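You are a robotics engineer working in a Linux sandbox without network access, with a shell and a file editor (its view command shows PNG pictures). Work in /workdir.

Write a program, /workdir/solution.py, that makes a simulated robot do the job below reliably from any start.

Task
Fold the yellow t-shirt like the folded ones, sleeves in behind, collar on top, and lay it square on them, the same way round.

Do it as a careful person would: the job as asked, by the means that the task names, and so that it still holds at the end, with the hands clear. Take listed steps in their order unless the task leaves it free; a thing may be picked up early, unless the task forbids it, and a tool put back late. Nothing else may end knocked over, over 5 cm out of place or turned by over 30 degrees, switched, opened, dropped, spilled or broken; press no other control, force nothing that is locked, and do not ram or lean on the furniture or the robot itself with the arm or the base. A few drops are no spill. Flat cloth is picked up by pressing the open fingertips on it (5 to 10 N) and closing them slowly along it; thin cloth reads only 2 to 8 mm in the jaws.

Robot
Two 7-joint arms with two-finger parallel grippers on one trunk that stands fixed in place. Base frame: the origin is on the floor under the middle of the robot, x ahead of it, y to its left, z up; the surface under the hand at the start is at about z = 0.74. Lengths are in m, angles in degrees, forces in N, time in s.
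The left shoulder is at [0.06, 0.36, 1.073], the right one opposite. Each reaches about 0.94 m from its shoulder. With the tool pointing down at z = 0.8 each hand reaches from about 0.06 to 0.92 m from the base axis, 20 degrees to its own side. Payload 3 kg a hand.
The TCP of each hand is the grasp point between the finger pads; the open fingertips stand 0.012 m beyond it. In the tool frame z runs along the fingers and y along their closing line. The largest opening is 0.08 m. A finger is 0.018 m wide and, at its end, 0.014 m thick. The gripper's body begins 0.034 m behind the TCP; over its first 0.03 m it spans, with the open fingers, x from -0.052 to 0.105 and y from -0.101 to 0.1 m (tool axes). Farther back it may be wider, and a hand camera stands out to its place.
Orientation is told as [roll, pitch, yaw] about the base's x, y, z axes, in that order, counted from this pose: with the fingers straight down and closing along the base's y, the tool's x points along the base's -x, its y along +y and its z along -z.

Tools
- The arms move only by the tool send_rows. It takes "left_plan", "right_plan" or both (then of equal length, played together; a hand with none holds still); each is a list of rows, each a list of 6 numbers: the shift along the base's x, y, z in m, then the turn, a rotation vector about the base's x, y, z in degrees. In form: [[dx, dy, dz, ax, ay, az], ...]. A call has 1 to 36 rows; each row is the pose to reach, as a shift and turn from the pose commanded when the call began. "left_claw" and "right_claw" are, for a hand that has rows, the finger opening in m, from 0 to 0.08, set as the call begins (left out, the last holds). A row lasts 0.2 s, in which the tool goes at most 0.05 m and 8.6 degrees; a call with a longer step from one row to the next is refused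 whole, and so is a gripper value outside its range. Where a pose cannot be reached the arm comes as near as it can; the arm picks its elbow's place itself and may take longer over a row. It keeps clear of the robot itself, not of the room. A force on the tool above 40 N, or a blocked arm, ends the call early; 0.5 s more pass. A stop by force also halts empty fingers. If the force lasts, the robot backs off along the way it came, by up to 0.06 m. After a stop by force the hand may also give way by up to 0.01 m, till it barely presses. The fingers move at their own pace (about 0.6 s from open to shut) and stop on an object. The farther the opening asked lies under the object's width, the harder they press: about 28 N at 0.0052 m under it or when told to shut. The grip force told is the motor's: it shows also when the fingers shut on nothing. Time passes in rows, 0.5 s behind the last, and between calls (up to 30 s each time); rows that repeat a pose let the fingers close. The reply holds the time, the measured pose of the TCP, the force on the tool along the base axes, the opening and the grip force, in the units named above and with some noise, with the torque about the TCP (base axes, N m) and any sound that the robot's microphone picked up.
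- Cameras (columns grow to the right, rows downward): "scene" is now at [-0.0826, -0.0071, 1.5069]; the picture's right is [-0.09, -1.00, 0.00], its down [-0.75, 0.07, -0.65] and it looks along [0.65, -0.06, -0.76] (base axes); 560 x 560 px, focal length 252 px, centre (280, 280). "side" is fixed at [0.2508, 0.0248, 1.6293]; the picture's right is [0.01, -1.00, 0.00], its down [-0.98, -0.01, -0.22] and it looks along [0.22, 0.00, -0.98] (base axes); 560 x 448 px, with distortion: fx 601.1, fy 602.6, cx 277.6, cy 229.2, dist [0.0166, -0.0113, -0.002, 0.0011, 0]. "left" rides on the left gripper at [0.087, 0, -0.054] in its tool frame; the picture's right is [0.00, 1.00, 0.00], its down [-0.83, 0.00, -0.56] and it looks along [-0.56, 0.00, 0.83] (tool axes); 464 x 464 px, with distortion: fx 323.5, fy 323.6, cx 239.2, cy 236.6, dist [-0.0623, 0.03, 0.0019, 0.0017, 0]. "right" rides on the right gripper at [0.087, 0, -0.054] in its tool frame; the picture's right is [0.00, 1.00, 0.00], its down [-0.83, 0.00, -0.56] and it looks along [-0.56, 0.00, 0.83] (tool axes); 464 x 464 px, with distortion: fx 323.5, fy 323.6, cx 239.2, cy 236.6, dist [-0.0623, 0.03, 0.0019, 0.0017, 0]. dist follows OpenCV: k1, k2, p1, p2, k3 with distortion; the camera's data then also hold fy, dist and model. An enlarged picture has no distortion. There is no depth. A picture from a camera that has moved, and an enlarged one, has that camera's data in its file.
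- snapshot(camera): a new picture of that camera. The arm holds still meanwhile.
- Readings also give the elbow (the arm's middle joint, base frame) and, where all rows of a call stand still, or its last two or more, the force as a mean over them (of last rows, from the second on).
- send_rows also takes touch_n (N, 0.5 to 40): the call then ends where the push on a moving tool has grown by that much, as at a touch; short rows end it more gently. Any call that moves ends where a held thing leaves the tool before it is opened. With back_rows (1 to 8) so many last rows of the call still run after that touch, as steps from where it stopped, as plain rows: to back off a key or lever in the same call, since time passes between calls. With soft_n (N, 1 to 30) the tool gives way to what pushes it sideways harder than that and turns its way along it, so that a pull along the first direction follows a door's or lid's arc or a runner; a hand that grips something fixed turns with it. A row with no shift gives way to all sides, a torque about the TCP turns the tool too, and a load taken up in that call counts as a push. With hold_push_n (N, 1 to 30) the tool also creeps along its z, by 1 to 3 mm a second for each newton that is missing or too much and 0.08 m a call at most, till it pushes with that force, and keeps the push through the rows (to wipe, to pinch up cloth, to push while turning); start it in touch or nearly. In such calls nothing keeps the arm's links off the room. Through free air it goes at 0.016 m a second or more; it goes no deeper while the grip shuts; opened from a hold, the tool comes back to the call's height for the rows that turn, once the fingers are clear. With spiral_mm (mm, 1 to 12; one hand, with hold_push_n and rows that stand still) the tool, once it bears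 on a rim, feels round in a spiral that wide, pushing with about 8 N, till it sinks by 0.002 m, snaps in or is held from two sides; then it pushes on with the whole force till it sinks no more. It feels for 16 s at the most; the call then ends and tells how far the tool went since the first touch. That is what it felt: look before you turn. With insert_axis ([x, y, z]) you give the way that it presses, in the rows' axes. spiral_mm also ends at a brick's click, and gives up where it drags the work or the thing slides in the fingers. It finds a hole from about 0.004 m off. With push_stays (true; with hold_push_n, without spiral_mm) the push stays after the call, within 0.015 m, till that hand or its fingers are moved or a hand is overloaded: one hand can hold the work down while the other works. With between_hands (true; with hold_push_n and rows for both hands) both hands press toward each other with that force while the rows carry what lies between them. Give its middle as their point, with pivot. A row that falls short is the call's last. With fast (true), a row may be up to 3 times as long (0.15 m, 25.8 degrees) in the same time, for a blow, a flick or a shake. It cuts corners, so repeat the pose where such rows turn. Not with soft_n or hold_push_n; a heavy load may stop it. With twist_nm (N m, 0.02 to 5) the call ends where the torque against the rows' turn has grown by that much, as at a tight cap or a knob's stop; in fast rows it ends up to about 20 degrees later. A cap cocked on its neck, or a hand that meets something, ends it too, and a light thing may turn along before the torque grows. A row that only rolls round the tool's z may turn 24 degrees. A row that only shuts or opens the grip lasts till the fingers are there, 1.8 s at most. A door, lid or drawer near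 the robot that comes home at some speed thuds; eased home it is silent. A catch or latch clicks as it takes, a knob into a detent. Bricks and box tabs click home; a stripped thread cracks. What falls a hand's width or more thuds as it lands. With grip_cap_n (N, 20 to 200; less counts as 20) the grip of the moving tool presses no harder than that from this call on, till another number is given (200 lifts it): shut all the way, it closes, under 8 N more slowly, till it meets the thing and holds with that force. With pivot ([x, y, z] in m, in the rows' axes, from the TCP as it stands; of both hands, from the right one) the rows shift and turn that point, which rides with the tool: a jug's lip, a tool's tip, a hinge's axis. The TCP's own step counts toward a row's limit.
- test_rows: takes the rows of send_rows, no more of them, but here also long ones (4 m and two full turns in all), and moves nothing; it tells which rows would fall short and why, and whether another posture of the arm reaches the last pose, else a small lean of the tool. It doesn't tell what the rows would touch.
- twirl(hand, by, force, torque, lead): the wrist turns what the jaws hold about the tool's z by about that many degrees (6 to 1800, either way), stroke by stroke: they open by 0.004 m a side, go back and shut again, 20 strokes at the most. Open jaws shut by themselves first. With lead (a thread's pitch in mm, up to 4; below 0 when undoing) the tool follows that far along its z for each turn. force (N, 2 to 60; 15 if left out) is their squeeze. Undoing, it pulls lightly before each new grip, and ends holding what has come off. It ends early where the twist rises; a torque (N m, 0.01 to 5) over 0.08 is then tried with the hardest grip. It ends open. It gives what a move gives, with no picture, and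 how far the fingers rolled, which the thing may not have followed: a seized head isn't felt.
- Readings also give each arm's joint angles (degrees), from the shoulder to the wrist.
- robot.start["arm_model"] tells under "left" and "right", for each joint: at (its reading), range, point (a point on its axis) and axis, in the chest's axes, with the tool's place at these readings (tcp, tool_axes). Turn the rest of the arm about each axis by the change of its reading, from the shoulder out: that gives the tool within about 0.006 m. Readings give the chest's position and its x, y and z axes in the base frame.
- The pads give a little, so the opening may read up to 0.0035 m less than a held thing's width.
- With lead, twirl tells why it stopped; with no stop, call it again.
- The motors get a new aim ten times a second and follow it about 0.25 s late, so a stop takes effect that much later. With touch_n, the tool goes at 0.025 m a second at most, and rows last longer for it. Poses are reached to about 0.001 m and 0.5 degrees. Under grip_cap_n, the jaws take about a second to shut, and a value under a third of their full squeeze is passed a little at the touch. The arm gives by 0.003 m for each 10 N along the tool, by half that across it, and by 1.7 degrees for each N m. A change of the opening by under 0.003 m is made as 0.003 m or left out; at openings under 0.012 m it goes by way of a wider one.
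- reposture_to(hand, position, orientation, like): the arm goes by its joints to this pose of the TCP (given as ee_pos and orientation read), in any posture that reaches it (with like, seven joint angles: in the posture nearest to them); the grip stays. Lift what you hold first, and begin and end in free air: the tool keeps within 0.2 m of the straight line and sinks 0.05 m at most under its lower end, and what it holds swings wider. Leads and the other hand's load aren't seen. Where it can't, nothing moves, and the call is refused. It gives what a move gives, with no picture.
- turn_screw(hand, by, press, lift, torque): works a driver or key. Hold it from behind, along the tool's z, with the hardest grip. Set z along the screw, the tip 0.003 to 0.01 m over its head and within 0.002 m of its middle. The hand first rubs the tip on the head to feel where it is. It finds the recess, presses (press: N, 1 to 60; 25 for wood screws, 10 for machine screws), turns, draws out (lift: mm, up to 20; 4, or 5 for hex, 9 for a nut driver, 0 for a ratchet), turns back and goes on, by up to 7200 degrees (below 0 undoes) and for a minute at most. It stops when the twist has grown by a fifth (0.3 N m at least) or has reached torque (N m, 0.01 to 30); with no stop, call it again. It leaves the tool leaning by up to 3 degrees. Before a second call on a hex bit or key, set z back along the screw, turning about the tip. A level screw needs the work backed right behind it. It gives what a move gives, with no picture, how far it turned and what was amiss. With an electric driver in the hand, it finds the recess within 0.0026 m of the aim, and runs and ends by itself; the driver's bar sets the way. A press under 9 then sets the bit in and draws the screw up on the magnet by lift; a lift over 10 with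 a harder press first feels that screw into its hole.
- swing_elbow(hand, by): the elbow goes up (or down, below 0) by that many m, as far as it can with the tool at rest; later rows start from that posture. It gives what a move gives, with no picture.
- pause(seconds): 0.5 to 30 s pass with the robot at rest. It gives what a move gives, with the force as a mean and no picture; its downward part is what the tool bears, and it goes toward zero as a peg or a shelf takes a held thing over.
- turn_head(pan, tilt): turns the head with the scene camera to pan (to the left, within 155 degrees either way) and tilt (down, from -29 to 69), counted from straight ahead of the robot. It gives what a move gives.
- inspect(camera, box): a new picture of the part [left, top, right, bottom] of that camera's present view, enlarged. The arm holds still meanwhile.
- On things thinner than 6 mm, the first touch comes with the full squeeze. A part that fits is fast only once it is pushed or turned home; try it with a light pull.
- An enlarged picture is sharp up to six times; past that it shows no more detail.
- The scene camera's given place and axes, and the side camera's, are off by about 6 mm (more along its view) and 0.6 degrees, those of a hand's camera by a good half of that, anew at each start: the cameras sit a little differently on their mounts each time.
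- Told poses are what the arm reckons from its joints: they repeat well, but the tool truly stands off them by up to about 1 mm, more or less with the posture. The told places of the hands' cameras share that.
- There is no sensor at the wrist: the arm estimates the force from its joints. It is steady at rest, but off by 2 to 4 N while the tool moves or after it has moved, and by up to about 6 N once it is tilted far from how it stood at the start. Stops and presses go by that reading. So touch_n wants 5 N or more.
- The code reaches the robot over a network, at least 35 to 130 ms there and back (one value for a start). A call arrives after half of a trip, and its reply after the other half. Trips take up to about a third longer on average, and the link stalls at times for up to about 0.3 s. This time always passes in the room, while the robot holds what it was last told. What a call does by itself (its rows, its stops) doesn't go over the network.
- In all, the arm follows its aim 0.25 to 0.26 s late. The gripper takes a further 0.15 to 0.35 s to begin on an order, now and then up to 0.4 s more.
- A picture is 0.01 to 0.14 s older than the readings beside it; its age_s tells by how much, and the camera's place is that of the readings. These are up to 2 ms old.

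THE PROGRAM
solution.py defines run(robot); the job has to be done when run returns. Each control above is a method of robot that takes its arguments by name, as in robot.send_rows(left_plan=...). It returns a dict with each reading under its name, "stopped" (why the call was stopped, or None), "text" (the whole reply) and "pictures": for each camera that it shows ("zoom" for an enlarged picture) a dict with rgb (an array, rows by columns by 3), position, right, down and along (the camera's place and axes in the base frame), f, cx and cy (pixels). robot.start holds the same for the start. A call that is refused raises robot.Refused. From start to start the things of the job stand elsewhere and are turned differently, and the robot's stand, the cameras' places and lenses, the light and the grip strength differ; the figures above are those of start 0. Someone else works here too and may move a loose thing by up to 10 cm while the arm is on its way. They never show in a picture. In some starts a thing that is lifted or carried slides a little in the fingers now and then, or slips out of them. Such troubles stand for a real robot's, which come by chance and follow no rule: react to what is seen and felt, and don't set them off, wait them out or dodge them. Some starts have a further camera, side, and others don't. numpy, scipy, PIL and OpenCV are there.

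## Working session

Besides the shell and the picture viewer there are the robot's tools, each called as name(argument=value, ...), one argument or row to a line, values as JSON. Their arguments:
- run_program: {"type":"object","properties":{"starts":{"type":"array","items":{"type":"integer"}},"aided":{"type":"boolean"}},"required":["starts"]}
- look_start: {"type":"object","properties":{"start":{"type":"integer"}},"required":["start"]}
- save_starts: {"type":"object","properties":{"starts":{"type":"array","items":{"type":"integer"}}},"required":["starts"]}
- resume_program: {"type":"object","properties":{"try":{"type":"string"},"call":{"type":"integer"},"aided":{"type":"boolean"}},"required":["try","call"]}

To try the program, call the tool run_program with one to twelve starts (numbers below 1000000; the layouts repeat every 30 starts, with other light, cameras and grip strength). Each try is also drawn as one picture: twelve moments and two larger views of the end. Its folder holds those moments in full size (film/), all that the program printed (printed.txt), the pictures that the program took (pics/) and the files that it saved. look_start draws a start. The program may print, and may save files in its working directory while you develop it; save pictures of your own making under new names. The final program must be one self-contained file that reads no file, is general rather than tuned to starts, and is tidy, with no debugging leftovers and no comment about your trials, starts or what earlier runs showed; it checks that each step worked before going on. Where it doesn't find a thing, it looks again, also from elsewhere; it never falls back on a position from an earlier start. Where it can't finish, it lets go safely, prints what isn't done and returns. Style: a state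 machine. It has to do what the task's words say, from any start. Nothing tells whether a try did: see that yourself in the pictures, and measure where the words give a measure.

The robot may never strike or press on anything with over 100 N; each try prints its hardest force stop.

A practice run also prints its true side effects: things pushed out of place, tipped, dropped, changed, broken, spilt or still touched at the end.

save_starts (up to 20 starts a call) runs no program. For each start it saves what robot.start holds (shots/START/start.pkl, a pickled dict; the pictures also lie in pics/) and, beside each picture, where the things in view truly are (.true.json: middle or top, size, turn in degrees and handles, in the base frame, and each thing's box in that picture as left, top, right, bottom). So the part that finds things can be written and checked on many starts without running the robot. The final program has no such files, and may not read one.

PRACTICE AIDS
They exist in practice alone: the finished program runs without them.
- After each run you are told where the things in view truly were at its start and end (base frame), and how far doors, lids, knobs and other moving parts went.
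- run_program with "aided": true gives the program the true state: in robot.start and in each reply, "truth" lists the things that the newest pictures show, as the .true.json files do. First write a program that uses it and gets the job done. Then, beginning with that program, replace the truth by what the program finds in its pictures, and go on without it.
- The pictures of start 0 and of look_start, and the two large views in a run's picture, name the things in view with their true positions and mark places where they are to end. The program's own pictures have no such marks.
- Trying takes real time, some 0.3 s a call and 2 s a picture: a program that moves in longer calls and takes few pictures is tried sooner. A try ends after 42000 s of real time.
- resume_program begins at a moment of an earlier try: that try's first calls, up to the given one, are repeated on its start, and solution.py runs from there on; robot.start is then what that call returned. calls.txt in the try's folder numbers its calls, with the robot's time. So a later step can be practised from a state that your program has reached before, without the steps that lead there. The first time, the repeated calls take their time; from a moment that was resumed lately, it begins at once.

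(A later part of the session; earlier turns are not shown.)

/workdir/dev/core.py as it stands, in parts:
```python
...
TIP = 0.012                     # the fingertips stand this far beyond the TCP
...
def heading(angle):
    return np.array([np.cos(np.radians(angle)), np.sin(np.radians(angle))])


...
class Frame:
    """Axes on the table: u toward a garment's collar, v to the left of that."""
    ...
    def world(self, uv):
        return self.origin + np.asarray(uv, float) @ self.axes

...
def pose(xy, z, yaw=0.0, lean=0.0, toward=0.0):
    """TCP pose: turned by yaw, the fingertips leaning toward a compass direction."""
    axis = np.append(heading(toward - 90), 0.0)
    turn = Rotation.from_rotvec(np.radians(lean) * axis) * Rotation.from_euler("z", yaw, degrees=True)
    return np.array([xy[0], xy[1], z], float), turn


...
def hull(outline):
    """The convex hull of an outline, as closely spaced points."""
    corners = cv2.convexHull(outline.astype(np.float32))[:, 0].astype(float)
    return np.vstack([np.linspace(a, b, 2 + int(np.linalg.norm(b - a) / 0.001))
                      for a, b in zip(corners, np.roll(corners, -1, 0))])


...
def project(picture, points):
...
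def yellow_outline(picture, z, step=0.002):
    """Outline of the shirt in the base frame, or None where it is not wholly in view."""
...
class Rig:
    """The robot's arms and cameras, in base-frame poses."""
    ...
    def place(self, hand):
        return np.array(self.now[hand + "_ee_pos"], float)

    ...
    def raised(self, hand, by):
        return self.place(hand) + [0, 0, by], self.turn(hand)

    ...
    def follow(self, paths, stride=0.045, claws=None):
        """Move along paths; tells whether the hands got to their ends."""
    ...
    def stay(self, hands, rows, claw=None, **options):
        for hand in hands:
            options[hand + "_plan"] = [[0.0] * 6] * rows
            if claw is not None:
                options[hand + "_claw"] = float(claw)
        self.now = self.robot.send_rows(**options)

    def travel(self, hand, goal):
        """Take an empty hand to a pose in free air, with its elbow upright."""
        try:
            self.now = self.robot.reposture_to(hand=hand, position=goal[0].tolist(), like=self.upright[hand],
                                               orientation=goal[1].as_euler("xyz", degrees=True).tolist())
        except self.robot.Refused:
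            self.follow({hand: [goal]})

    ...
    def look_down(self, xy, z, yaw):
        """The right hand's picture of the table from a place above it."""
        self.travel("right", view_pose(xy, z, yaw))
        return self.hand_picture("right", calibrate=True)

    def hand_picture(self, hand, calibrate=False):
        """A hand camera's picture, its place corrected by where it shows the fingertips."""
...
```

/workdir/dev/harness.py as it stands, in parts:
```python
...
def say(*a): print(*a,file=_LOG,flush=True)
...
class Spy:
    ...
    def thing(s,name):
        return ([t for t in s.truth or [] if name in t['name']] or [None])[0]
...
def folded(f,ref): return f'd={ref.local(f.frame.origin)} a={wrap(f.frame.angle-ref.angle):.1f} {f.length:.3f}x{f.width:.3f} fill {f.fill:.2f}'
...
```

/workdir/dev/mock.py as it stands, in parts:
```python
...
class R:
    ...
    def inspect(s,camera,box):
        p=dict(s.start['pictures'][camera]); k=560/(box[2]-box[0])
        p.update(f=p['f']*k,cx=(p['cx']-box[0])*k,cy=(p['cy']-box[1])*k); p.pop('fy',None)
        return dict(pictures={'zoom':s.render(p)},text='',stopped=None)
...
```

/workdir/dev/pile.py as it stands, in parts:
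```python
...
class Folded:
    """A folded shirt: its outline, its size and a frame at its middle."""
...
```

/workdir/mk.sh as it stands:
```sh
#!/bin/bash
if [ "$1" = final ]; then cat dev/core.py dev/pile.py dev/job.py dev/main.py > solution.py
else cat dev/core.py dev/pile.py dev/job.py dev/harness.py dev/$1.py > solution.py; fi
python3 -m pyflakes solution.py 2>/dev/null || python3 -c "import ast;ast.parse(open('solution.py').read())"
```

```bash
cd /workdir && cat dev/harness.py dev/e8.py dev/mock.py dev/sum.sh dev/pick.py
```

```text
# ======== development harness
import time,traceback
_LOG=open('log.txt','a')
def say(*a): print(*a,file=_LOG,flush=True)
np.set_printoptions(precision=3,suppress=True)
class Spy:
    def __init__(s,r): s.r=r; s.start=r.start; s.Refused=r.Refused; s.t0=time.time(); s.n=0; s.truth=r.start.get('truth')
    def __getattr__(s,name):
        f=getattr(s.r,name)
        def call(**k):
            s.n+=1
            try: L=f(**k)
            except s.Refused as e: say(f'#{s.n} REFUSED',name,e); raise
            if L.get('truth'): s.truth=L['truth']
            if 'left_ee_pos' in L:
                hs=[h for h in HANDS if h+'_plan' in k or k.get('hand')==h]
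                x={a:b for a,b in k.items() if not a.endswith('_plan') and a not in('like','position','orientation','hand')}
                first=L['text'].split('clock:')[0].strip().replace('\n',' / ')
                say(f"#{s.n} {name[:4]} t={L['clock']:.1f} w={time.time()-s.t0:.0f}",*[f"{a[:6]}={b if isinstance(b,str) else round(b,3)}" for a,b in x.items()],*[f"| {h[0]} {np.round(L[h+'_ee_pos'],3).tolist()} {np.round(L[h+'_orientation']).astype(int).tolist()} Fz={L[h+'_wrist_force'][2]} gap={L[h+'_finger_gap']*1000:.1f} g={L[h+'_grip_force']:.0f} E={np.round(L[h+'_elbow'],2).tolist()}".replace(', ',',') for h in hs],('!! '+first+str(L['stopped'])) if first or L['stopped'] else '')
            elif name=='test_rows': say(f'#{s.n} test',L['text'][:200].replace('\n',' / '))
            else: say(f'#{s.n} {name} {k}')
            return L
        return call
    def thing(s,name):
        return ([t for t in s.truth or [] if name in t['name']] or [None])[0]
STARTS={0:(0.536,-0.012),1:(0.541,0.019),2:(0.563,-0.078),3:(0.562,-0.081),4:(0.538,-0.033),5:(0.508,-0.012),6:(0.515,-0.051),7:(0.546,-0.055),8:(0.536,-0.117),9:(0.549,0.029),10:(0.543,-0.038),11:(0.549,-0.114),12:(0.566,0.069),13:(0.561,-0.004),14:(0.489,-0.097),15:(0.531,-0.028),16:(0.528,-0.042),17:(0.532,-0.066),18:(0.562,0.027),19:(0.568,-0.042),20:(0.492,-0.006),21:(0.563,0.103),22:(0.539,0.004),23:(0.567,-0.033),24:(0.584,0.066),25:(0.57,0.039),26:(0.556,-0.01),27:(0.574,-0.011),28:(0.546,0.044),29:(0.54,-0.05)}
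def which(spy):
    c=np.array(spy.thing('yellow')['centre'][:2]); return min(STARTS,key=lambda k:np.linalg.norm(c-STARTS[k]))
def tell(spy,tag,frame):
    t=spy.thing('yellow')
    if t: say('TRUTH',tag,'mid',frame.local(t['centre'][:2]),frame.local(np.array(t['own_corners']+[t['neck']])[:,:2]).round(3).tolist(),'top',t['top_z'],'open',t['lies_open'])
def traced(owner,name,after=None):
    f=getattr(owner,name) if not isinstance(owner,dict) else owner[name]
    def g(*a,**k):
        r=f(*a,**k)
        if after: after(r,*a,**k)
        return r
    g.__name__=name
    if isinstance(owner,dict): owner[name]=g
    else: setattr(owner,name,g)
def folded(f,ref): return f'd={ref.local(f.frame.origin)} a={wrap(f.frame.angle-ref.angle):.1f} {f.length:.3f}x{f.width:.3f} fill {f.fill:.2f}'
def instrument(spy):
    traced(globals(),'shift_between',lambda r,*a:say('closeup',r[0],round(r[1],3)))
    traced(Hands,'pinch',lambda r,s,p,*a,**k:say('PINCH',[round(s.rig.gap(h)*1000,1) for h in p]))
    traced(Shirt,'locate',lambda r,s,o,f:say('FIT',f,round(r,3)))
    def pile(r,j,*a):
        w=spy.thing('white'); say('PILE',r,j.pile and folded(j.pile,Frame(w['centre'][:2],w['yaw']+90) if w else Frame()),j.pile_z)
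    traced(Job,'measure_pile',pile)
    def above(o,j,h,z):
        if h>0.4:
            p=j.shirt.frame.local(o); say('STRIP',np.array([[edge(p,1,s,a,a+0.06) for a in (0.03,0.19,0.34)] for s in (1,-1)]).round(3).tolist())
    traced(Job,'outline_from_above',above)
    traced(Job,'check_half',lambda r,j:(say('PACKET',folded(j.packet,j.shirt.frame.moved(turn=180))),tell(spy,'packet',j.packet.frame)))
    def laid(r,j):
        say('LAID',folded(j.laid,j.pile.frame)); tell(spy,'end',j.pile.frame)
    traced(Job,'check_pile',laid)
def side_views(j):
    f=j.pile.frame; j.rig.travel('right',pose(f.origin+[0,0.27],0.90,-90,25,-90)); j.rig.hand_picture('right')
def run(robot):
    spy=Spy(robot)
    try:
        instrument(spy); experiment(spy)
    except Exception as e:
        say(traceback.format_exc()); print('EXC',repr(e)[:80])
def experiment(spy):
    k=which(spy); i=[0,1,2,3,4,9,10,11,12,17,22,23].index(k)
    V=[dict(CARRY_OPENING=0.05),dict(CARRY_OPENING=0.06),dict(),dict(CARRY_OPENING=0.08),
       dict(CARRY_OPENING=0.06,LAY_LEAN=25),dict(LAY_LEAN=25),dict(CARRY_OPENING=0.08,LAY_LEAN=25),dict(LAY_DRAG=-0.02),
       dict(LAY_DRAG=0.05),dict(LAY_DRAG=0.05,LAY_LEAN=25,CARRY_OPENING=0.06),dict(CARRY_OPENING=0.06,CARRY_COVER=0.008),dict(LAY_HEIGHT=0.045)][i]
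    globals().update(V,AGREE=0.7); say(k,V)
    j=Job(spy); j.run(); side_views(j)
"""Kinematic mock with synthetic pictures, only for catching coding errors."""
import sys,os,pickle,numpy as np,cv2
from scipy.spatial.transform import Rotation as Rot
os.makedirs('/tmp/mock',exist_ok=True); src=open('/workdir/solution.py').read(); os.chdir('/tmp/mock'); open('log.txt','w')
G={}; exec(src,G); Frame=G['Frame']
HALF=[(0,0.166),(0.265,0.167),(0.253,0.205),(0.346,0.2525),(0.413,0.14),(0.443,0.07),(0.453,0.055),(0.434,0.02)]
POLY=np.array(HALF+[(u,-v) for u,v in HALF[::-1]])
POLY=np.vstack([np.linspace(a,b,20) for a,b in zip(POLY,np.roll(POLY,-1,0))])
PK=np.array([(-.112,.09),(.1,.092),(.112,.05),(.1,.02),(.1,-.02),(.112,-.05),(.1,-.092),(-.112,-.09)])
class R:
    class Refused(Exception): pass
    def __init__(s,k=0,script={}):
        s.start=pickle.load(open(f'/workdir/shots/{k}/start.pkl','rb')); s.L={a:b for a,b in s.start.items() if a not in('pictures','truth')}
        s.F=Frame((0.31,0.03),-11); s.pile=Frame((0.46,-0.41),-18); s.stage=0; s.n=0; s.held=False; s.script=script; s.pinches=0
        s.start['truth']=[dict(name='yellow t-shirt',centre=[0.536,-0.012,0.74],own_corners=[[0,0,0]]*4,neck=[0,0,0],top_z=0,lies_open=1)]
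    def reply(s): s.L['clock']+=1; return dict(s.L,stopped=None,text='clock: 0',pictures={})
    def send_rows(s,**k):
        for h in ('left','right'):
            if h+'_plan' in k:
                P=np.array(k[h+'_plan'],float); assert 1<=len(P)<=36
                D=np.diff(np.vstack([np.zeros(6),P]),axis=0); assert np.linalg.norm(D[:,:3],axis=1).max()<=0.05
                Q=Rot.from_rotvec(np.vstack([np.zeros(3),P[:,3:]]),degrees=True); assert np.degrees((Q[1:]*Q[:-1].inv()).magnitude()).max()<8.6
                s.L[h+'_ee_pos']=(np.array(s.L[h+'_ee_pos'])+P[-1,:3]).tolist()
                s.L[h+'_orientation']=(Q[-1]*Rot.from_euler('xyz',s.L[h+'_orientation'],degrees=True)).as_euler('xyz',degrees=True).tolist()
                if h+'_claw' in k:
                    c=k[h+'_claw']; assert 0<=c<=0.08
                    if c==0:
                        s.pinches+=1; c=0 if s.pinches in s.script.get('miss',()) else (0.008 if s.stage>=3 else 0.003); s.held=True
                    elif s.held and 0<s.L[h+'_finger_gap']<0.01: s.stage=min(4,s.stage+1); s.held=False
                    s.L[h+'_finger_gap']=c
        s.n+=1
        if s.n in s.script: s.script[s.n](s)
        return s.reply()
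    def test_rows(s,**k): return dict(text='every row is in reach',stopped=None)
    def turn_head(s,**k): return s.reply()
    def reposture_to(s,hand,position,orientation,like=None):
        s.L[hand+'_ee_pos']=list(position); s.L[hand+'_orientation']=list(orientation); return s.reply()
    def render(s,p):
        n=p['rgb'].shape[0]; im=np.zeros((n,n,3),'u1'); im[:]=(120,95,65)
        P=POLY.copy()
        if s.stage>=1: P[:,1]=np.minimum(P[:,1],0.093)
        if s.stage>=2: P[:,1]=np.maximum(P[:,1],-0.093)
        Y=(s.F.world(P),0.745) if s.stage<3 else (s.F.moved((0.11,0),180).world(PK),0.752) if s.stage==3 else (s.pile.world(PK),0.794)
        for (o,z),c in (((s.pile.world(PK),0.772),(190,185,175)),(Y,(190,150,45))):
            u,v=G['project'](p,np.c_[o,np.full(len(o),z)]); cv2.fillPoly(im,[np.round(np.clip(np.c_[u,v],-3e4,3e4)*16).astype('i4')],c,cv2.LINE_AA,4)
        if s.stage>=3:
            f=s.pile if s.stage==4 else s.F.moved((0.11,0),180); o=f.world([(-.1,.03),(-.03,.03),(-.03,-.03),(-.1,-.03)])
            u,v=G['project'](p,np.c_[o,np.full(4,Y[1])]); cv2.fillPoly(im,[np.round(np.c_[u,v]).astype('i4')],(90,50,90))
        return dict(p,rgb=im)
    def snapshot(s,camera):
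        p=dict(s.start['pictures'][camera])
        for k in ('position','right','down','along'): p[k]=np.array(p[k],float)
        if camera!='scene':
            T=Rot.from_euler('xyz',s.L[camera+'_orientation'],degrees=True)
            p.update(position=s.L[camera+'_ee_pos']+T.apply([-0.087,0,0.054]),right=T.apply([0,1,0]),down=T.apply([.829,0,.559]),along=T.apply([.559,0,-.829]))
        return dict(pictures={camera:s.render(p)},text='',stopped=None)
    def inspect(s,camera,box):
        p=dict(s.start['pictures'][camera]); k=560/(box[2]-box[0])
        p.update(f=p['f']*k,cx=(p['cx']-box[0])*k,cy=(p['cy']-box[1])*k); p.pop('fy',None)
        return dict(pictures={'zoom':s.render(p)},text='',stopped=None)
if __name__=='__main__':
    G['run'](R(script=eval(sys.argv[1]) if len(sys.argv)>1 else {})); os.system("grep -v '^#' log.txt; grep -c '^#' log.txt")
#!/bin/bash
# sum.sh RUN : one line a start
for d in $(ls -d runs/$1_start* | sort -t t -k3 -n); do f=$d/log.txt
echo "${d##*start}: $(grep -h '^[0-9]* {' $f | cut -d' ' -f2- | tr -d "' " | sed 's/CARRY_//g;s/LAY_//g') P$(grep -h ^PINCH $f | cut -c7- | tr -d ' \n') $(grep -h ^PACKET $f | cut -d' ' -f2- | sed 's/.*a=[^ ]* //;s/fill //') => $(grep -h ^LAID $f | cut -c6- | sed 's/fill //' | tr '\n' ' ') $(grep -h '^TRUTH end' $f | sed 's/.*top/top/') $(grep -c '!!' $f | sed 's/^0$//') $(grep -h -E '^(TROUBLE|Trace)' $f | tr '\n' ';')"; done
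import sys,glob,cv2,numpy as np
# pick.py RUN cols size idx[,idx..] crop starts... : right-hand pictures counted from the end
run,cols,size=sys.argv[1],int(sys.argv[2]),int(sys.argv[3]); idx=[int(x) for x in sys.argv[4].split(',')]; crop=[int(x) for x in sys.argv[5].split(',')]
S=sys.argv[6:] or sorted((d.split('start')[1] for d in glob.glob(f'runs/{run}_start*')),key=int)
ims=[]
for s in S:
    fs=sorted(glob.glob(f'runs/{run}_start{s}/pics/*right.png'))
    for i in idx:
        im=cv2.imread(fs[i])[crop[1]:crop[3],crop[0]:crop[2]]; k=size/im.shape[1]; im=cv2.resize(im,None,fx=k,fy=k,interpolation=cv2.INTER_CUBIC if k>1 else cv2.INTER_AREA)
        g=min(2.0,max(1,190/np.percentile(im[...,2],97))); im=np.clip(im*g,0,255).astype('u1')
        cv2.putText(im,f's{s} {fs[i].split("/")[-1][:3]}',(3,15),0,0.5,(255,255,0),1); ims.append(im)
while len(ims)%cols: ims.append(ims[0]*0)
cv2.imwrite('pics/m.png',np.vstack([np.hstack(ims[i:i+cols]) for i in range(0,len(ims),cols)]))
```

```bash
cd /workdir && dev/sum.sh 013; ls runs | tail -30; ls runs/013_start0 runs/013_start0/film; cat runs/013_start0/log.txt | cut -c1-260 | tail -45
```

```text
0: {OPENING:0.05} P[3.4,3.1][4.8,3.6][2.4,2.9][6.7] 0.220x0.187 0.98 => d=[ 0.026 -0.001] a=-1.7 0.212x0.183 0.96  top 0.826 open 0.25  
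1: {OPENING:0.06} P[3.4,2.1][3.8,3.1][2.7,2.8][8.3] 0.221x0.195 0.98 => d=[ 0.024 -0.004] a=-4.6 0.209x0.182 0.97  top 0.827 open 0.24 1 
2: {} P[4.0,3.0][3.6,3.3][2.6,3.0][8.3] 0.216x0.178 0.98 => d=[0.033 0.002] a=5.8 0.202x0.173 0.95  top 0.832 open 0.22  
3: {OPENING:0.08} P[2.7,3.1][3.7,3.1][2.4,2.7][8.2] 0.220x0.182 0.97 => d=[ 0.032 -0.007] a=-5.7 0.203x0.169 0.94  top 0.833 open 0.22  
4: {OPENING:0.06,LEAN:25} P[4.0,4.0][4.2,2.7][3.7,2.9][7.5] 0.218x0.182 0.97 => d=[0.039 0.008] a=2.4 0.193x0.167 0.95  top 0.839 open 0.22  
9: {LEAN:25} P[2.4,3.4][3.1,3.1][2.4,3.1][8.8] 0.208x0.188 0.98 => d=[ 0.041 -0.004] a=-1.7 0.195x0.178 0.93  top 0.827 open 0.21  
10: {OPENING:0.08,LEAN:25} P[4.1,3.6][3.4,3.1][3.1,2.7][10.4] 0.220x0.186 0.98 => d=[0.037 0.001] a=0.6 0.203x0.175 0.95  top 0.831 open 0.22  
11: {DRAG:-0.02} P[2.5,3.1][3.1,3.1][2.5,2.7][6.7] 0.215x0.179 0.97 => d=[ 0.039 -0.002] a=-1.8 0.209x0.167 0.97  top 0.832 open 0.21  
12: {DRAG:0.05} P[3.5,3.1][3.5,3.0][3.2,2.9][7.3] 0.209x0.170 0.99 => d=[ 0.035 -0.   ] a=-0.9 0.203x0.176 0.97  top 0.824 open 0.24  
17: {DRAG:0.05,LEAN:25,OPENING:0.06} P[3.4,3.4][3.4,2.9][3.4,2.9][6.5] 0.214x0.189 0.98 => d=[0.04  0.002] a=-1.3 0.196x0.177 0.95  top 0.83 open 0.24  
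22: {OPENING:0.06,COVER:0.008} P[3.6,3.4][3.4,3.2][3.2,2.9][8.4] 0.213x0.183 0.98 => d=[0.036 0.012] a=7.6 0.203x0.173 0.96  top 0.825 open 0.22  
23: {HEIGHT:0.045} P[2.6,3.0][3.8,3.4][3.0,3.0][9.1] 0.214x0.192 0.98 => d=[ 0.031 -0.005] a=-3.6 0.202x0.166 0.96  top 0.844 open 0.22  
010_start22
010_start27
010_start3
010_start4
010_start9
011_start0
012_start0
012_start1
012_start10
012_start11
012_start12
012_start17
012_start2
012_start22
012_start23
012_start3
012_start4
012_start9
013_start0
013_start1
013_start10
013_start11
013_start12
013_start17
013_start2
013_start22
013_start23
013_start3
013_start4
013_start9
runs/013_start0:
calls.txt
film
film.png
log.txt
pics
printed.txt
solution.py

runs/013_start0/film:
00_0s.png
01_10s.png
02_24s.png
03_34s.png
04_47s.png
05_60s.png
06_68s.png
07_82s.png
08_96s.png
09_102s.png
10_119s.png
11_131s.png
STRIP [[0.08, 0.084, 0.089], [-0.099, -0.099, -0.095]]
#41 repo t=68.4 w=992 | r [0.53,-0.3,1.03] [0,0,0] Fz=-0.3 gap=19.7 g=0 E=[0.09,-0.36,1.4] 
#42 send t=72.5 w=1002 left_c=0.034 right_=0.034 | l [0.728,0.044,0.826] [0,0,-101] Fz=0.1 gap=33.8 g=0 E=[0.34,0.26,1.2] | r [0.7,-0.121,0.825] [0,0,79] Fz=0.1 gap=33.6 g=0 E=[0.32,-0.29,1.25] 
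#43 snapshot {'camera': 'left'}
closeup [0.    0.003] 0.991
#44 snapshot {'camera': 'right'}
closeup [ 0.    -0.008] 0.99
#45 send t=73.8 w=1022 | l [0.727,0.046,0.764] [0,0,-101] Fz=-0.1 gap=33.8 g=0 E=[0.36,0.26,1.17] | r [0.7,-0.129,0.762] [0,0,79] Fz=0.0 gap=33.6 g=0 E=[0.34,-0.29,1.22] 
#46 send t=75.8 w=1076 hold_p=7.0 | l [0.727,0.046,0.756] [0,0,-101] Fz=6.1 gap=33.8 g=0 E=[0.36,0.26,1.16] | r [0.7,-0.128,0.756] [0,0,79] Fz=5.8 gap=33.6 g=0 E=[0.35,-0.29,1.21] 
#47 send t=77.9 w=1148 hold_p=7.0 left_c=0.0 right_=0.0 | l [0.728,0.045,0.756] [0,0,-101] Fz=6.9 gap=2.4 g=28 E=[0.36,0.26,1.16] | r [0.7,-0.128,0.756] [0,0,79] Fz=7.7 gap=2.9 g=28 E=[0.35,-0.29,1.21] 
PINCH [2.4, 2.9]
#48 send t=82.1 w=1314 | l [0.37,0.116,0.778] [15,-11,-104] Fz=1.3 gap=2.4 g=28 E=[0.25,0.29,1.33] | r [0.33,-0.059,0.777] [-15,-11,82] Fz=0.1 gap=2.9 g=28 E=[0.2,-0.23,1.34] 
#49 send t=83.2 w=1357 left_c=0.024 right_=0.024 | l [0.37,0.116,0.778] [15,-11,-104] Fz=1.4 gap=24.2 g=0 E=[0.25,0.29,1.33] | r [0.33,-0.058,0.777] [-15,-11,82] Fz=-0.3 gap=23.8 g=0 E=[0.2,-0.23,1.34] 
#50 send t=86.2 w=1410 | l [0.305,0.127,0.834] [15,-12,-104] Fz=0.4 gap=24.2 g=0 E=[0.18,0.33,1.38] | r [0.265,-0.045,0.834] [-16,-11,82] Fz=-0.9 gap=23.8 g=0 E=[0.13,-0.28,1.38] 
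#51 send t=89.6 w=1418 | l [0.304,0.17,0.85] [0,0,0] Fz=1.2 gap=24.2 g=0 E=[-0.02,0.23,1.36] | r [0.265,-0.17,0.851] [0,0,0] Fz=-1.0 gap=23.8 g=0 E=[0.14,-0.46,1.38] 
#52 repo t=92.6 w=1426 | l [0.531,0.3,1.03] [0,0,0] Fz=0.4 gap=24.2 g=0 E=[0.09,0.36,1.4] 
#53 repo t=95.7 w=1435 | r [0.53,-0.3,1.03] [0,0,0] Fz=-1.2 gap=23.8 g=0 E=[0.09,-0.36,1.4] 
#54 snapshot {'camera': 'scene'}
#55 inspect {'camera': 'scene', 'box': [193, 249, 320, 377]}
#56 repo t=98.7 w=1444 | r [0.412,-0.03,1.036] [0,23,-102] Fz=0.9 gap=23.8 g=0 E=[-0.08,-0.11,1.23] 
#57 snapshot {'camera': 'right'}
PACKET d=[-0.104  0.005] a=1.3 0.220x0.187 fill 0.98
TRUTH packet mid [-0.009  0.004] [[0.091, 0.026], [0.084, -0.026], [0.029, 0.046], [-0.022, 0.03], [0.098, 0.013]] top 0.781 open 0.27
#58 repo t=101.6 w=1451 | r [0.531,-0.3,1.03] [0,0,0] Fz=-0.3 gap=23.8 g=0 E=[0.09,-0.36,1.4] 
#59 send t=104.4 w=1458 right_=0.05 | r [0.497,-0.014,0.851] [0,0,79] Fz=-0.6 gap=49.9 g=0 E=[0.23,-0.27,1.34] 
#60 snapshot {'camera': 'right'}
closeup [-0.002 -0.002] 0.99
#61 send t=105.7 w=1474 | r [0.5,0.003,0.769] [0,0,79] Fz=0.3 gap=49.9 g=0 E=[0.27,-0.23,1.29] 
#62 send t=107.7 w=1559 hold_p=7.0 | r [0.5,0.003,0.761] [0,0,79] Fz=6.2 gap=49.9 g=0 E=[0.28,-0.23,1.28] 
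#63 send t=110.1 w=1694 hold_p=7.0 right_=0.0 | r [0.5,0.003,0.761] [0,0,79] Fz=6.3 gap=6.7 g=18 E=[0.28,-0.23,1.28] 
PINCH [6.7]
#64 send t=112.7 w=1807 | r [0.392,0.023,0.998] [0,0,79] Fz=-1.6 gap=6.0 g=16 E=[0.1,-0.3,1.39] 
#65 send t=119.1 w=2102 | r [0.593,-0.444,0.999] [0,0,-107] Fz=-0.6 gap=5.3 g=28 E=[0.16,-0.38,1.38] 
#66 snapshot {'camera': 'right'}
#67 test every row is in reach
#68 send t=123.2 w=2317 | r [0.405,-0.388,0.81] [0,0,-106] Fz=0.5 gap=5.3 g=28 E=[0.17,-0.37,1.38] 
#69 snapshot {'camera': 'right'}
#70 send t=124.8 w=2390 right_=0.06 | r [0.404,-0.388,0.81] [0,0,-106] Fz=-0.6 gap=60.2 g=0 E=[0.17,-0.37,1.38] 
#71 send t=126.2 w=2426 | r [0.404,-0.388,0.91] [0,0,-106] Fz=-1.4 gap=60.2 g=0 E=[0.04,-0.36,1.4] 
#72 repo t=127.7 w=2430 | r [0.443,-0.462,1.066] [0,23,-107] Fz=1.3 gap=60.2 g=0 E=[0.02,-0.32,1.39] 
#73 snapshot {'camera': 'right'}
LAID d=[ 0.026 -0.001] a=-1.7 0.212x0.183 fill 0.96
TRUTH end mid [ 0.016 -0.001] [[0.12, 0.038], [0.109, -0.051], [0.057, 0.04], [0.014, 0.029], [0.119, -0.002]] top 0.826 open 0.25
#74 repo t=131.1 w=2438 | r [0.461,-0.134,0.899] [0,-25,-90] Fz=-0.6 gap=60.2 g=0 E=[-0.02,-0.05,1.12] 
#75 snapshot {'camera': 'right'}
```

```bash
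cd /workdir && python3 dev/pick.py 013 6 260 -2,-1 80,40,400,320 0 1 2 12 9 22 && ls shots | head -3; cat shots/0/pics/*scene*.true.json 2>/dev/null | head -c 2500 || ls shots/0
```

```text
0
1
10
{"time_s": 0.0, "things": [{"name": "yellow t-shirt", "centre": [0.536, -0.012, 0.742], "corners": [[0.277, -0.13, 0.742], [0.6, -0.282, 0.743], [0.698, 0.213, 0.743], [0.341, 0.196, 0.742]], "top_z": 0.748, "own_corners": [[0.277, -0.13, 0.742], [0.341, 0.196, 0.742], [0.698, 0.213, 0.743], [0.6, -0.282, 0.743]], "lies_open": 1.0, "neck": [0.735, -0.051, 0.742], "box": [207, 249, 332, 346]}, {"name": "folded white t-shirt", "centre": [0.462, -0.406, 0.771], "size": [0.189, 0.229, 0.021], "yaw": -108.0, "tilt": 0, "foot_top_z": [0.761, 0.782], "box": [349, 268, 399, 319]}, {"name": "folded red t-shirt", "centre": [0.471, -0.405, 0.75], "size": [0.189, 0.229, 0.021], "yaw": -110.0, "tilt": 0, "foot_top_z": [0.738, 0.762], "box": [345, 271, 393, 321]}]}
```

View /workdir/pics/m.png

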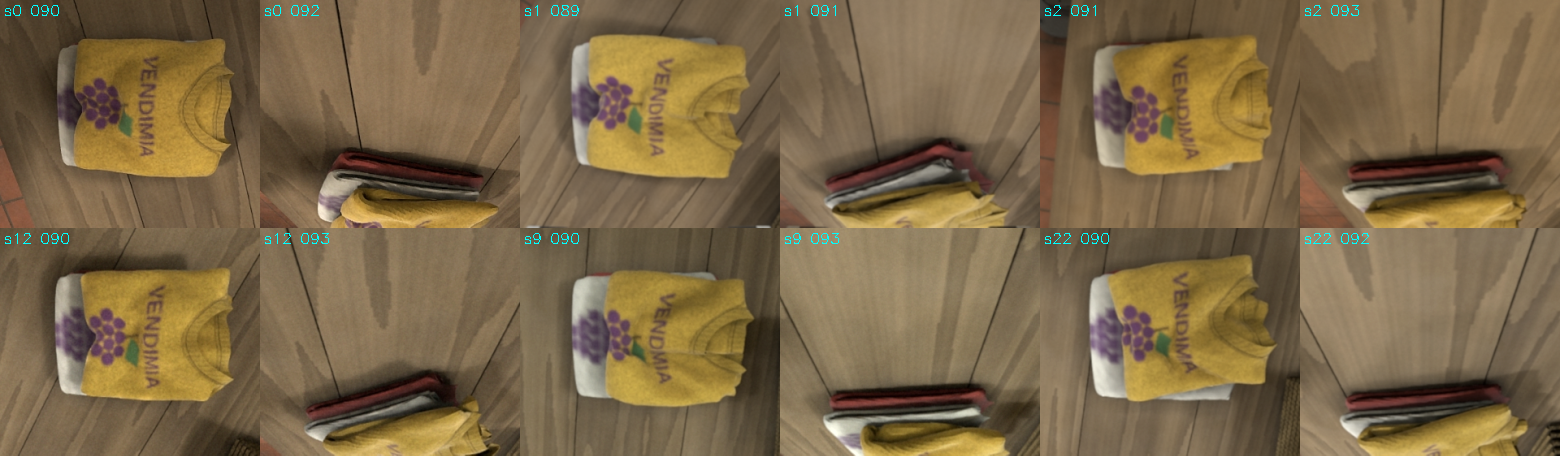

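```bash
cd /workdir && sed -n 58,72p runs/013_start0/calls.txt | cut -c1-150; grep PILE runs/013_start0/log.txt
cat > dev/r1.py <<'EOF'
def experiment(spy):
    V=dict(lean=0,height=0.032,shift=-0.018,drag=0.04,style='plain',claw=0.06,sweep=0.04,sink=0.0,pat=0); V.update(@V@); say(V); globals().update(V)
    rig=Rig(spy); rig.upright={'left':[11.8,-2.5,5,135.9,0.1,46.6,16.7],'right':[11.3,0.9,4.5,126,-0.1,53.1,15.8]}
    frame=Frame((0.462,-0.406),-18); pz=0.77; hang=0.220-0.046+0.01
    rig.travel('left',pose(frame.world((-0.05,0.36)),0.87,frame.angle-90,30,frame.angle-90)); rig.stay(['left'],1,claw=0.08)
    base=rig.hand_picture('left'); n=[0]
    def shot():
        c,r=project(base,[*frame.world((-0.03,0)),0.80]); n[0]+=1
        p=spy.inspect(camera='left',box=[int(c-130),int(r-75),int(c+130),int(r+55)])['pictures']['zoom']
        cv2.imwrite(f'side{n[0]}.png',np.ascontiguousarray(p['rgb'][::-1,::-1,::-1]))
    high=rig.place('right')[2]; yaw=frame.angle-90
    end=0.11-hang+0.01+shift; begin=0.11+0.016+drag; touch=high-0.025; low=pz+TIP+height
    lay=[pose(frame.world((begin+(end-begin)*part,0)),touch+(low-touch)*min(1,part*1.1),yaw,lean*min(1,1.5*part),frame.angle) for part in (0,0.33,0.67,0.9,1)]
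    rig.follow({'right':lay},stride=0.02); shot()
    way=np.append(heading(frame.angle+180),0); up=np.array([0,0,1.0])
    P,T=lay[-1]
    if style=='plain':
        rig.stay(['right'],2,claw=claw); shot()
    elif style=='sweep':
        rig.stay(['right'],1,claw=claw); shot()
        rig.follow({'right':[(P+way*sweep/4-up*sink,T),(P+way*sweep-up*sink,T)]},stride=0.02)
    elif style=='press':
        rig.stay(['right'],7,hold_push_n=3); rig.stay(['right'],3,claw=claw); shot()
    rig.follow({'right':[rig.raised('right',0.04),rig.raised('right',0.1)]},stride=0.03); shot()
    def measure():
        p=rig.look_down(frame.origin,1.15,frame.angle-90); cv2.imwrite(f'top{n[0]}.png',p['rgb'][60:300,90:390,::-1])
        f=Folded(hull(yellow_outline(p,pz+0.022)),frame.angle); t=spy.thing('yellow'); print(V['style'],folded(f,frame),t['top_z'],t['centre'][2],t['lies_open']); return f
    f=measure()
    if pat:
        for u,v in ((-0.085,0.055),(-0.085,0),(-0.085,-0.055)):
            xy=f.frame.world((u,v)); rig.follow({'right':[pose(xy,0.86,yaw+90),pose(xy,0.815,yaw+90)]},claws={'right':0.02}); rig.stay(['right'],8,hold_push_n=pat); rig.follow({'right':[rig.raised('right',0.06)]})
        shot(); measure()
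EOF
cat > dev/rv.sh <<'EOF'
#!/bin/bash
# rv.sh TEMPLATE "dict(...)"
python3 - "$1" "$2" <<'P'
import sys
open('/workdir/dev/_r.py','w').write(open(f'/workdir/dev/{sys.argv[1]}.py').read().replace('@V@',sys.argv[2]))
P
cd /workdir && ./mk.sh _r
EOF
chmod +x dev/rv.sh; dev/rv.sh r1 "dict(pat=15)"
```

```text
58 101.6 s reposture_to
59 104.4 s send_rows
60 104.5 s snapshot
61 105.7 s send_rows
62 107.7 s send_rows
63 110.1 s send_rows
64 112.7 s send_rows
65 119.1 s send_rows
66 119.1 s snapshot
67 119.2 s test_rows
68 123.2 s send_rows
69 123.2 s snapshot
70 124.8 s send_rows
71 126.2 s send_rows
72 127.7 s reposture_to
PILE True d=[-0.002  0.001] a=1.3 0.224x0.182 fill 0.95 0.7661278798750906
```

resume_program(
  try="013_start0",
  call=65,
  aided=true,
)

```text
start 0: the program ran to its end; ended at 151 s after 23 calls; force stops 0; side effects: none; picture: runs/014_start0/film.png
truly, at the start (base frame, m): yellow t-shirt middle [0.536, -0.012, 0.742], its own corners (two of the hem, then the upper outer ends) [[0.277, -0.13, 0.742], [0.341, 0.196, 0.742], [0.698, 0.213, 0.743], [0.6, -0.282, 0.743]], the middle of its top edge [0.735, -0.051, 0.742], 100% lying open; folded white t-shirt middle [0.462, -0.406, 0.771], turned -108.0 degrees; folded red t-shirt middle [0.471, -0.405, 0.75], turned -110.0 degrees
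truly, at the end (base frame, m): yellow t-shirt middle [0.454, -0.402, 0.797], its own corners (two of the hem, then the upper outer ends) [[0.559, -0.426, 0.808], [0.528, -0.474, 0.783], [0.504, -0.378, 0.81], [0.461, -0.375, 0.797]], the middle of its top edge [0.548, -0.439, 0.817], 25% lying open; folded white t-shirt middle [0.462, -0.406, 0.771], turned -108.0 degrees; folded red t-shirt middle [0.471, -0.405, 0.75], turned -110.0 degrees
plain d=[-0.    -0.001] a=-0.7 0.205x0.182 fill 0.95 0.827 0.798 0.24
plain d=[-0.003  0.   ] a=-1.4 0.211x0.182 fill 0.95 0.824 0.797 0.25
```

```bash
cd /workdir; ls -t runs | head -2; d=runs/$(ls -t runs | head -1); ls $d; cut -c1-200 $d/log.txt | tail -32
```

```text
014_start0
013_start17
calls.txt
film
film.png
log.txt
pics
printed.txt
side1.png
side2.png
side3.png
side4.png
solution.py
top3.png
top4.png
{'lean': 0, 'height': 0.032, 'shift': -0.018, 'drag': 0.04, 'style': 'plain', 'claw': 0.06, 'sweep': 0.04, 'sink': 0.0, 'pat': 15}
#1 repo t=121.6 w=39 | l [0.526,-0.049,0.87] [0,-30,-108] Fz=1.5 gap=24.2 g=0 E=[0.34,0.41,1.23] 
#2 send t=123.0 w=62 left_c=0.08 | l [0.526,-0.049,0.87] [0,-30,-108] Fz=1.4 gap=79.7 g=0 E=[0.34,0.41,1.23] 
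#3 snapshot {'camera': 'left'}
#4 send t=127.6 w=153 | r [0.384,-0.381,0.814] [0,0,-108] Fz=1.6 gap=5.3 g=28 E=[0.15,-0.37,1.39] 
#5 inspect {'camera': 'left', 'box': [124, 258, 384, 388]}
#6 send t=129.5 w=188 right_=0.06 | r [0.384,-0.381,0.814] [0,0,-108] Fz=1.4 gap=60.2 g=0 E=[0.15,-0.37,1.39] 
#7 inspect {'camera': 'left', 'box': [124, 258, 384, 388]}
#8 send t=130.9 w=211 | r [0.383,-0.381,0.915] [0,0,-108] Fz=-1.9 gap=60.5 g=0 E=[0.02,-0.35,1.4] 
#9 inspect {'camera': 'left', 'box': [124, 258, 384, 388]}
#10 repo t=132.6 w=214 | r [0.444,-0.462,1.066] [0,23,-108] Fz=-0.5 gap=60.5 g=0 E=[0.02,-0.32,1.39] 
#11 snapshot {'camera': 'right'}
#12 send t=136.3 w=226 right_=0.02 | r [0.398,-0.327,0.815] [0,0,-18] Fz=0.5 gap=20.4 g=0 E=[0.16,-0.36,1.38] 
#13 send t=138.5 w=268 hold_p=15 | r [0.399,-0.327,0.801] [0,0,-18] Fz=16.4 gap=20.4 g=0 E=[0.18,-0.37,1.38] 
#14 send t=139.4 w=285 | r [0.398,-0.327,0.856] [0,0,-18] Fz=-2.2 gap=20.4 g=0 E=[0.1,-0.34,1.4] 
#15 send t=140.8 w=292 right_=0.02 | r [0.381,-0.38,0.816] [0,0,-18] Fz=-0.1 gap=20.4 g=0 E=[0.15,-0.37,1.39] 
#16 send t=143.0 w=340 hold_p=15 | r [0.382,-0.379,0.801] [0,0,-18] Fz=14.8 gap=20.4 g=0 E=[0.17,-0.38,1.38] 
#17 send t=143.9 w=355 | r [0.382,-0.38,0.857] [0,0,-18] Fz=-2.0 gap=20.4 g=0 E=[0.09,-0.34,1.4] 
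#18 send t=145.3 w=363 right_=0.02 | r [0.363,-0.431,0.816] [0,0,-18] Fz=0.7 gap=20.4 g=0 E=[0.14,-0.38,1.39] 
#19 send t=147.5 w=401 hold_p=15 | r [0.364,-0.431,0.801] [0,0,-18] Fz=14.8 gap=20.4 g=0 E=[0.16,-0.39,1.38] 
#20 send t=148.6 w=416 | r [0.363,-0.431,0.858] [0,0,-18] Fz=-1.4 gap=20.4 g=0 E=[0.08,-0.34,1.4] 
#21 inspect {'camera': 'left', 'box': [124, 258, 384, 388]}
#22 repo t=151.1 w=420 | r [0.443,-0.462,1.066] [0,23,-108] Fz=-0.9 gap=20.4 g=0 E=[0.03,-0.3,1.39] 
#23 snapshot {'camera': 'right'}
```

```bash
cd /workdir && cat > dev/sides.py <<'EOF'
import sys,glob,cv2,numpy as np
rows=[]
for d in sys.argv[1:]:
    d=glob.glob(f'runs/{d}*')[0]; ims=[]
    for f in sorted(glob.glob(d+'/side*.png'))+sorted(glob.glob(d+'/top*.png')):
        im=cv2.imread(f); k=170/im.shape[0]; im=cv2.resize(im,None,fx=k,fy=k,interpolation=cv2.INTER_AREA); g=min(2.2,max(1,200/np.percentile(im[...,2],97))); ims.append(np.clip(im*g,0,255).astype('u1'))
    r=np.hstack(ims); cv2.putText(r,d[5:],(3,15),0,0.5,(255,255,0),1); rows.append(r)
W=max(r.shape[1] for r in rows)
cv2.imwrite('pics/m.png',np.vstack([np.pad(r,((0,0),(0,W-r.shape[1]),(0,0))) for r in rows]))
EOF
python3 dev/sides.py 014
```

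```text
(no output)
```

View /workdir/pics/m.png

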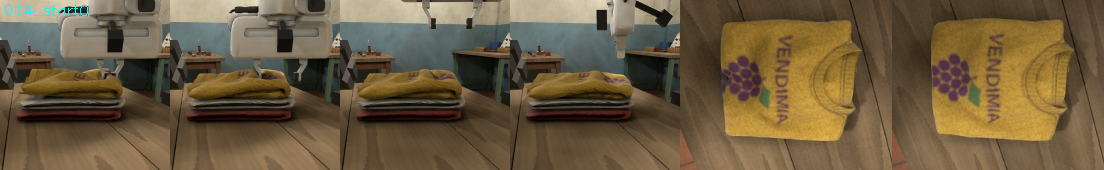

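```bash
cd /workdir && sed -i "s|im=cv2.imread(f); k=170|im=cv2.imread(f); h,w=im.shape[:2]; im=im[int(h*.3):int(h*.75),int(w*.05):int(w*.85)] if 'side' in f else im; k=200|" dev/sides.py && python3 dev/sides.py 014
```

```text
(no output)
```

View /workdir/pics/m.png

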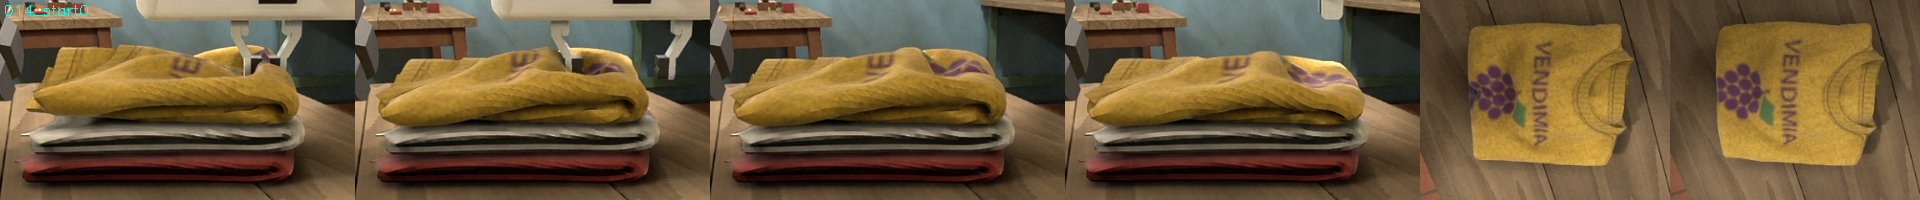

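```bash
cd /workdir && dev/rv.sh r1 "dict(claw=0.022,shift=-0.014)"
```

```text
(no output)
```

resume_program(
  try="013_start0",
  call=65,
  aided=true,
)

```text
start 0: the program ran to its end; ended at 132 s after 11 calls; force stops 0; side effects: none; picture: runs/015_start0/film.png
truly, at the start (base frame, m): yellow t-shirt middle [0.536, -0.012, 0.742], its own corners (two of the hem, then the upper outer ends) [[0.277, -0.13, 0.742], [0.341, 0.196, 0.742], [0.698, 0.213, 0.743], [0.6, -0.282, 0.743]], the middle of its top edge [0.735, -0.051, 0.742], 100% lying open; folded white t-shirt middle [0.462, -0.406, 0.771], turned -108.0 degrees; folded red t-shirt middle [0.471, -0.405, 0.75], turned -110.0 degrees
truly, at the end (base frame, m): yellow t-shirt middle [0.455, -0.403, 0.799], its own corners (two of the hem, then the upper outer ends) [[0.559, -0.429, 0.807], [0.527, -0.485, 0.789], [0.504, -0.378, 0.811], [0.458, -0.376, 0.796]], the middle of its top edge [0.55, -0.435, 0.815], 24% lying open; folded white t-shirt middle [0.462, -0.406, 0.771], turned -108.0 degrees; folded red t-shirt middle [0.471, -0.405, 0.75], turned -110.0 degrees
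plain d=[0.004 0.001] a=-0.9 0.208x0.180 fill 0.95 0.825 0.799 0.24
```

```bash
cd /workdir && dev/rv.sh r1 "dict(style='sweep',claw=0.022,sweep=0.035,shift=-0.010)"
```

```text
(no output)
```

resume_program(
  try="013_start0",
  call=65,
  aided=true,
)

```text
start 0: the program ran to its end; ended at 133 s after 12 calls; force stops 0; side effects: none; picture: runs/016_start0/film.png
truly, at the start (base frame, m): yellow t-shirt middle [0.536, -0.012, 0.742], its own corners (two of the hem, then the upper outer ends) [[0.277, -0.13, 0.742], [0.341, 0.196, 0.742], [0.698, 0.213, 0.743], [0.6, -0.282, 0.743]], the middle of its top edge [0.735, -0.051, 0.742], 100% lying open; folded white t-shirt middle [0.462, -0.406, 0.771], turned -108.0 degrees; folded red t-shirt middle [0.471, -0.405, 0.75], turned -110.0 degrees
truly, at the end (base frame, m): yellow t-shirt middle [0.455, -0.404, 0.799], its own corners (two of the hem, then the upper outer ends) [[0.566, -0.431, 0.802], [0.531, -0.488, 0.788], [0.504, -0.378, 0.811], [0.461, -0.378, 0.796]], the middle of its top edge [0.549, -0.437, 0.82], 24% lying open; folded white t-shirt middle [0.462, -0.406, 0.771], turned -108.0 degrees; folded red t-shirt middle [0.471, -0.405, 0.75], turned -110.0 degrees
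sweep d=[ 0.003 -0.002] a=-1.0 0.211x0.181 fill 0.95 0.828 0.799 0.24
```

```bash
cd /workdir && dev/rv.sh r1 "dict(claw=0.022,lean=-25,height=0.026,shift=-0.014)"
```

```text
(no output)
```

resume_program(
  try="013_start0",
  call=65,
  aided=true,
)

```text
start 0: the program ran to its end; ended at 132 s after 11 calls; force stops 0; side effects: none; picture: runs/017_start0/film.png
truly, at the start (base frame, m): yellow t-shirt middle [0.536, -0.012, 0.742], its own corners (two of the hem, then the upper outer ends) [[0.277, -0.13, 0.742], [0.341, 0.196, 0.742], [0.698, 0.213, 0.743], [0.6, -0.282, 0.743]], the middle of its top edge [0.735, -0.051, 0.742], 100% lying open; folded white t-shirt middle [0.462, -0.406, 0.771], turned -108.0 degrees; folded red t-shirt middle [0.471, -0.405, 0.75], turned -110.0 degrees
truly, at the end (base frame, m): yellow t-shirt middle [0.448, -0.401, 0.797], its own corners (two of the hem, then the upper outer ends) [[0.551, -0.428, 0.799], [0.527, -0.477, 0.796], [0.496, -0.375, 0.811], [0.451, -0.373, 0.795]], the middle of its top edge [0.543, -0.425, 0.814], 24% lying open; folded white t-shirt middle [0.462, -0.406, 0.771], turned -107.0 degrees; folded red t-shirt middle [0.471, -0.405, 0.75], turned -110.0 degrees
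plain d=[-0.003 -0.   ] a=0.3 0.209x0.180 fill 0.95 0.822 0.797 0.24
```

```bash
cd /workdir; python3 dev/sides.py 015 016 017
```

```text
(no output)
```

View /workdir/pics/m.png

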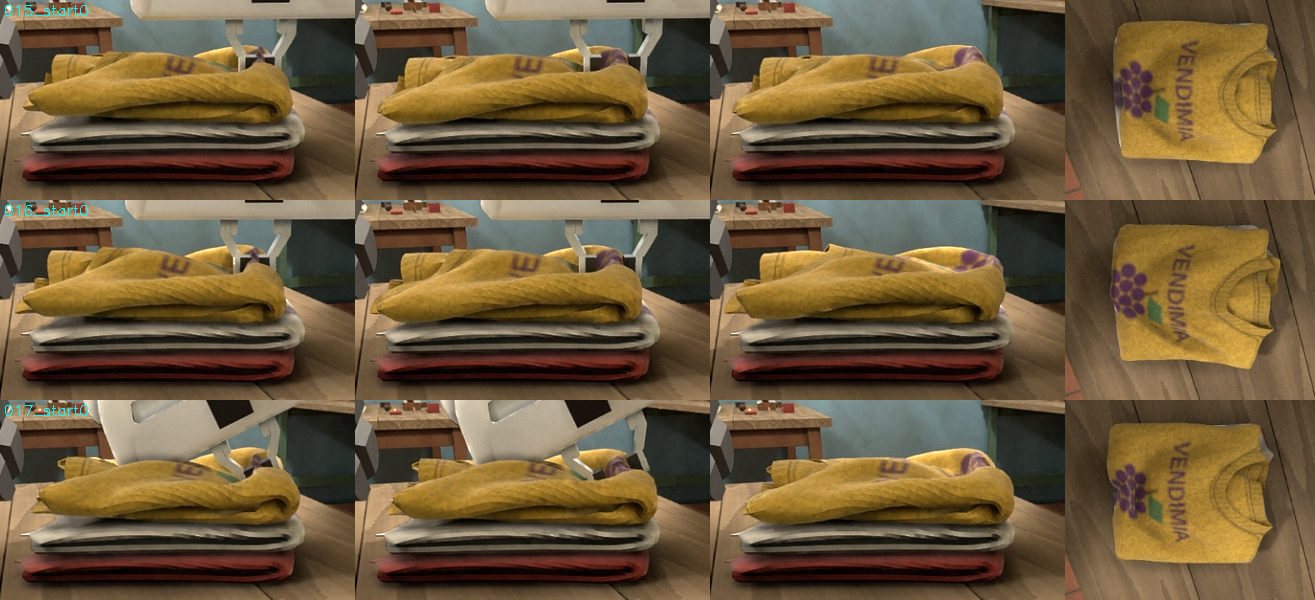

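```bash
cd /workdir && python3 - <<'EOF'
s=open('dev/r1.py').read()
a=s.index('    if pat:')
s=s[:a]+'''    for force,gap,turn,pts in pat or ():
        for u,v in pts:
            xy=f.frame.world((u,v)); rig.follow({'right':[pose(xy,0.85,yaw+turn),pose(xy,0.812,yaw+turn)]},claws={'right':gap}); rig.stay(['right'],6,hold_push_n=force); rig.follow({'right':[pose(xy,0.85,yaw+turn)]})
        shot(); f=measure()
'''
s=s.replace("rig.follow({'right':lay},stride=0.02); shot()","rig.follow({'right':lay},stride=0.02)").replace("claw=claw); shot()","claw=claw)")
open('dev/r1.py','w').write(s)
EOF
dev/rv.sh r1 "dict(claw=0.022,lean=-10,height=0.028,shift=-0.014,pat=[(20,0.036,90,[(-0.09,0.05),(-0.09,-0.05)]),(20,0.036,90,[(-0.04,0.05),(-0.04,-0.05),(0.01,0.05),(0.01,-0.05),(0.06,0.05),(0.06,-0.05)])])"
```

```text
(no output)
```

resume_program(
  try="013_start0",
  call=65,
  aided=true,
)

```text
start 0: the program ran to its end; ended at 176 s after 39 calls; force stops 0; side effects: none; picture: runs/018_start0/film.png
truly, at the start (base frame, m): yellow t-shirt middle [0.536, -0.012, 0.742], its own corners (two of the hem, then the upper outer ends) [[0.277, -0.13, 0.742], [0.341, 0.196, 0.742], [0.698, 0.213, 0.743], [0.6, -0.282, 0.743]], the middle of its top edge [0.735, -0.051, 0.742], 100% lying open; folded white t-shirt middle [0.462, -0.406, 0.771], turned -108.0 degrees; folded red t-shirt middle [0.471, -0.405, 0.75], turned -110.0 degrees
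truly, at the end (base frame, m): yellow t-shirt middle [0.445, -0.403, 0.794], its own corners (two of the hem, then the upper outer ends) [[0.551, -0.429, 0.799], [0.519, -0.486, 0.786], [0.494, -0.376, 0.806], [0.449, -0.374, 0.791]], the middle of its top edge [0.541, -0.43, 0.801], 26% lying open; folded white t-shirt middle [0.462, -0.406, 0.771], turned -107.0 degrees; folded red t-shirt middle [0.471, -0.405, 0.75], turned -110.0 degrees
plain d=[0.001 0.   ] a=-0.3 0.208x0.180 fill 0.95 0.825 0.798 0.24
plain d=[-0.009 -0.003] a=0.4 0.214x0.181 fill 0.94 0.823 0.797 0.25
plain d=[-0.01  -0.004] a=1.1 0.214x0.186 fill 0.94 0.813 0.794 0.26
```

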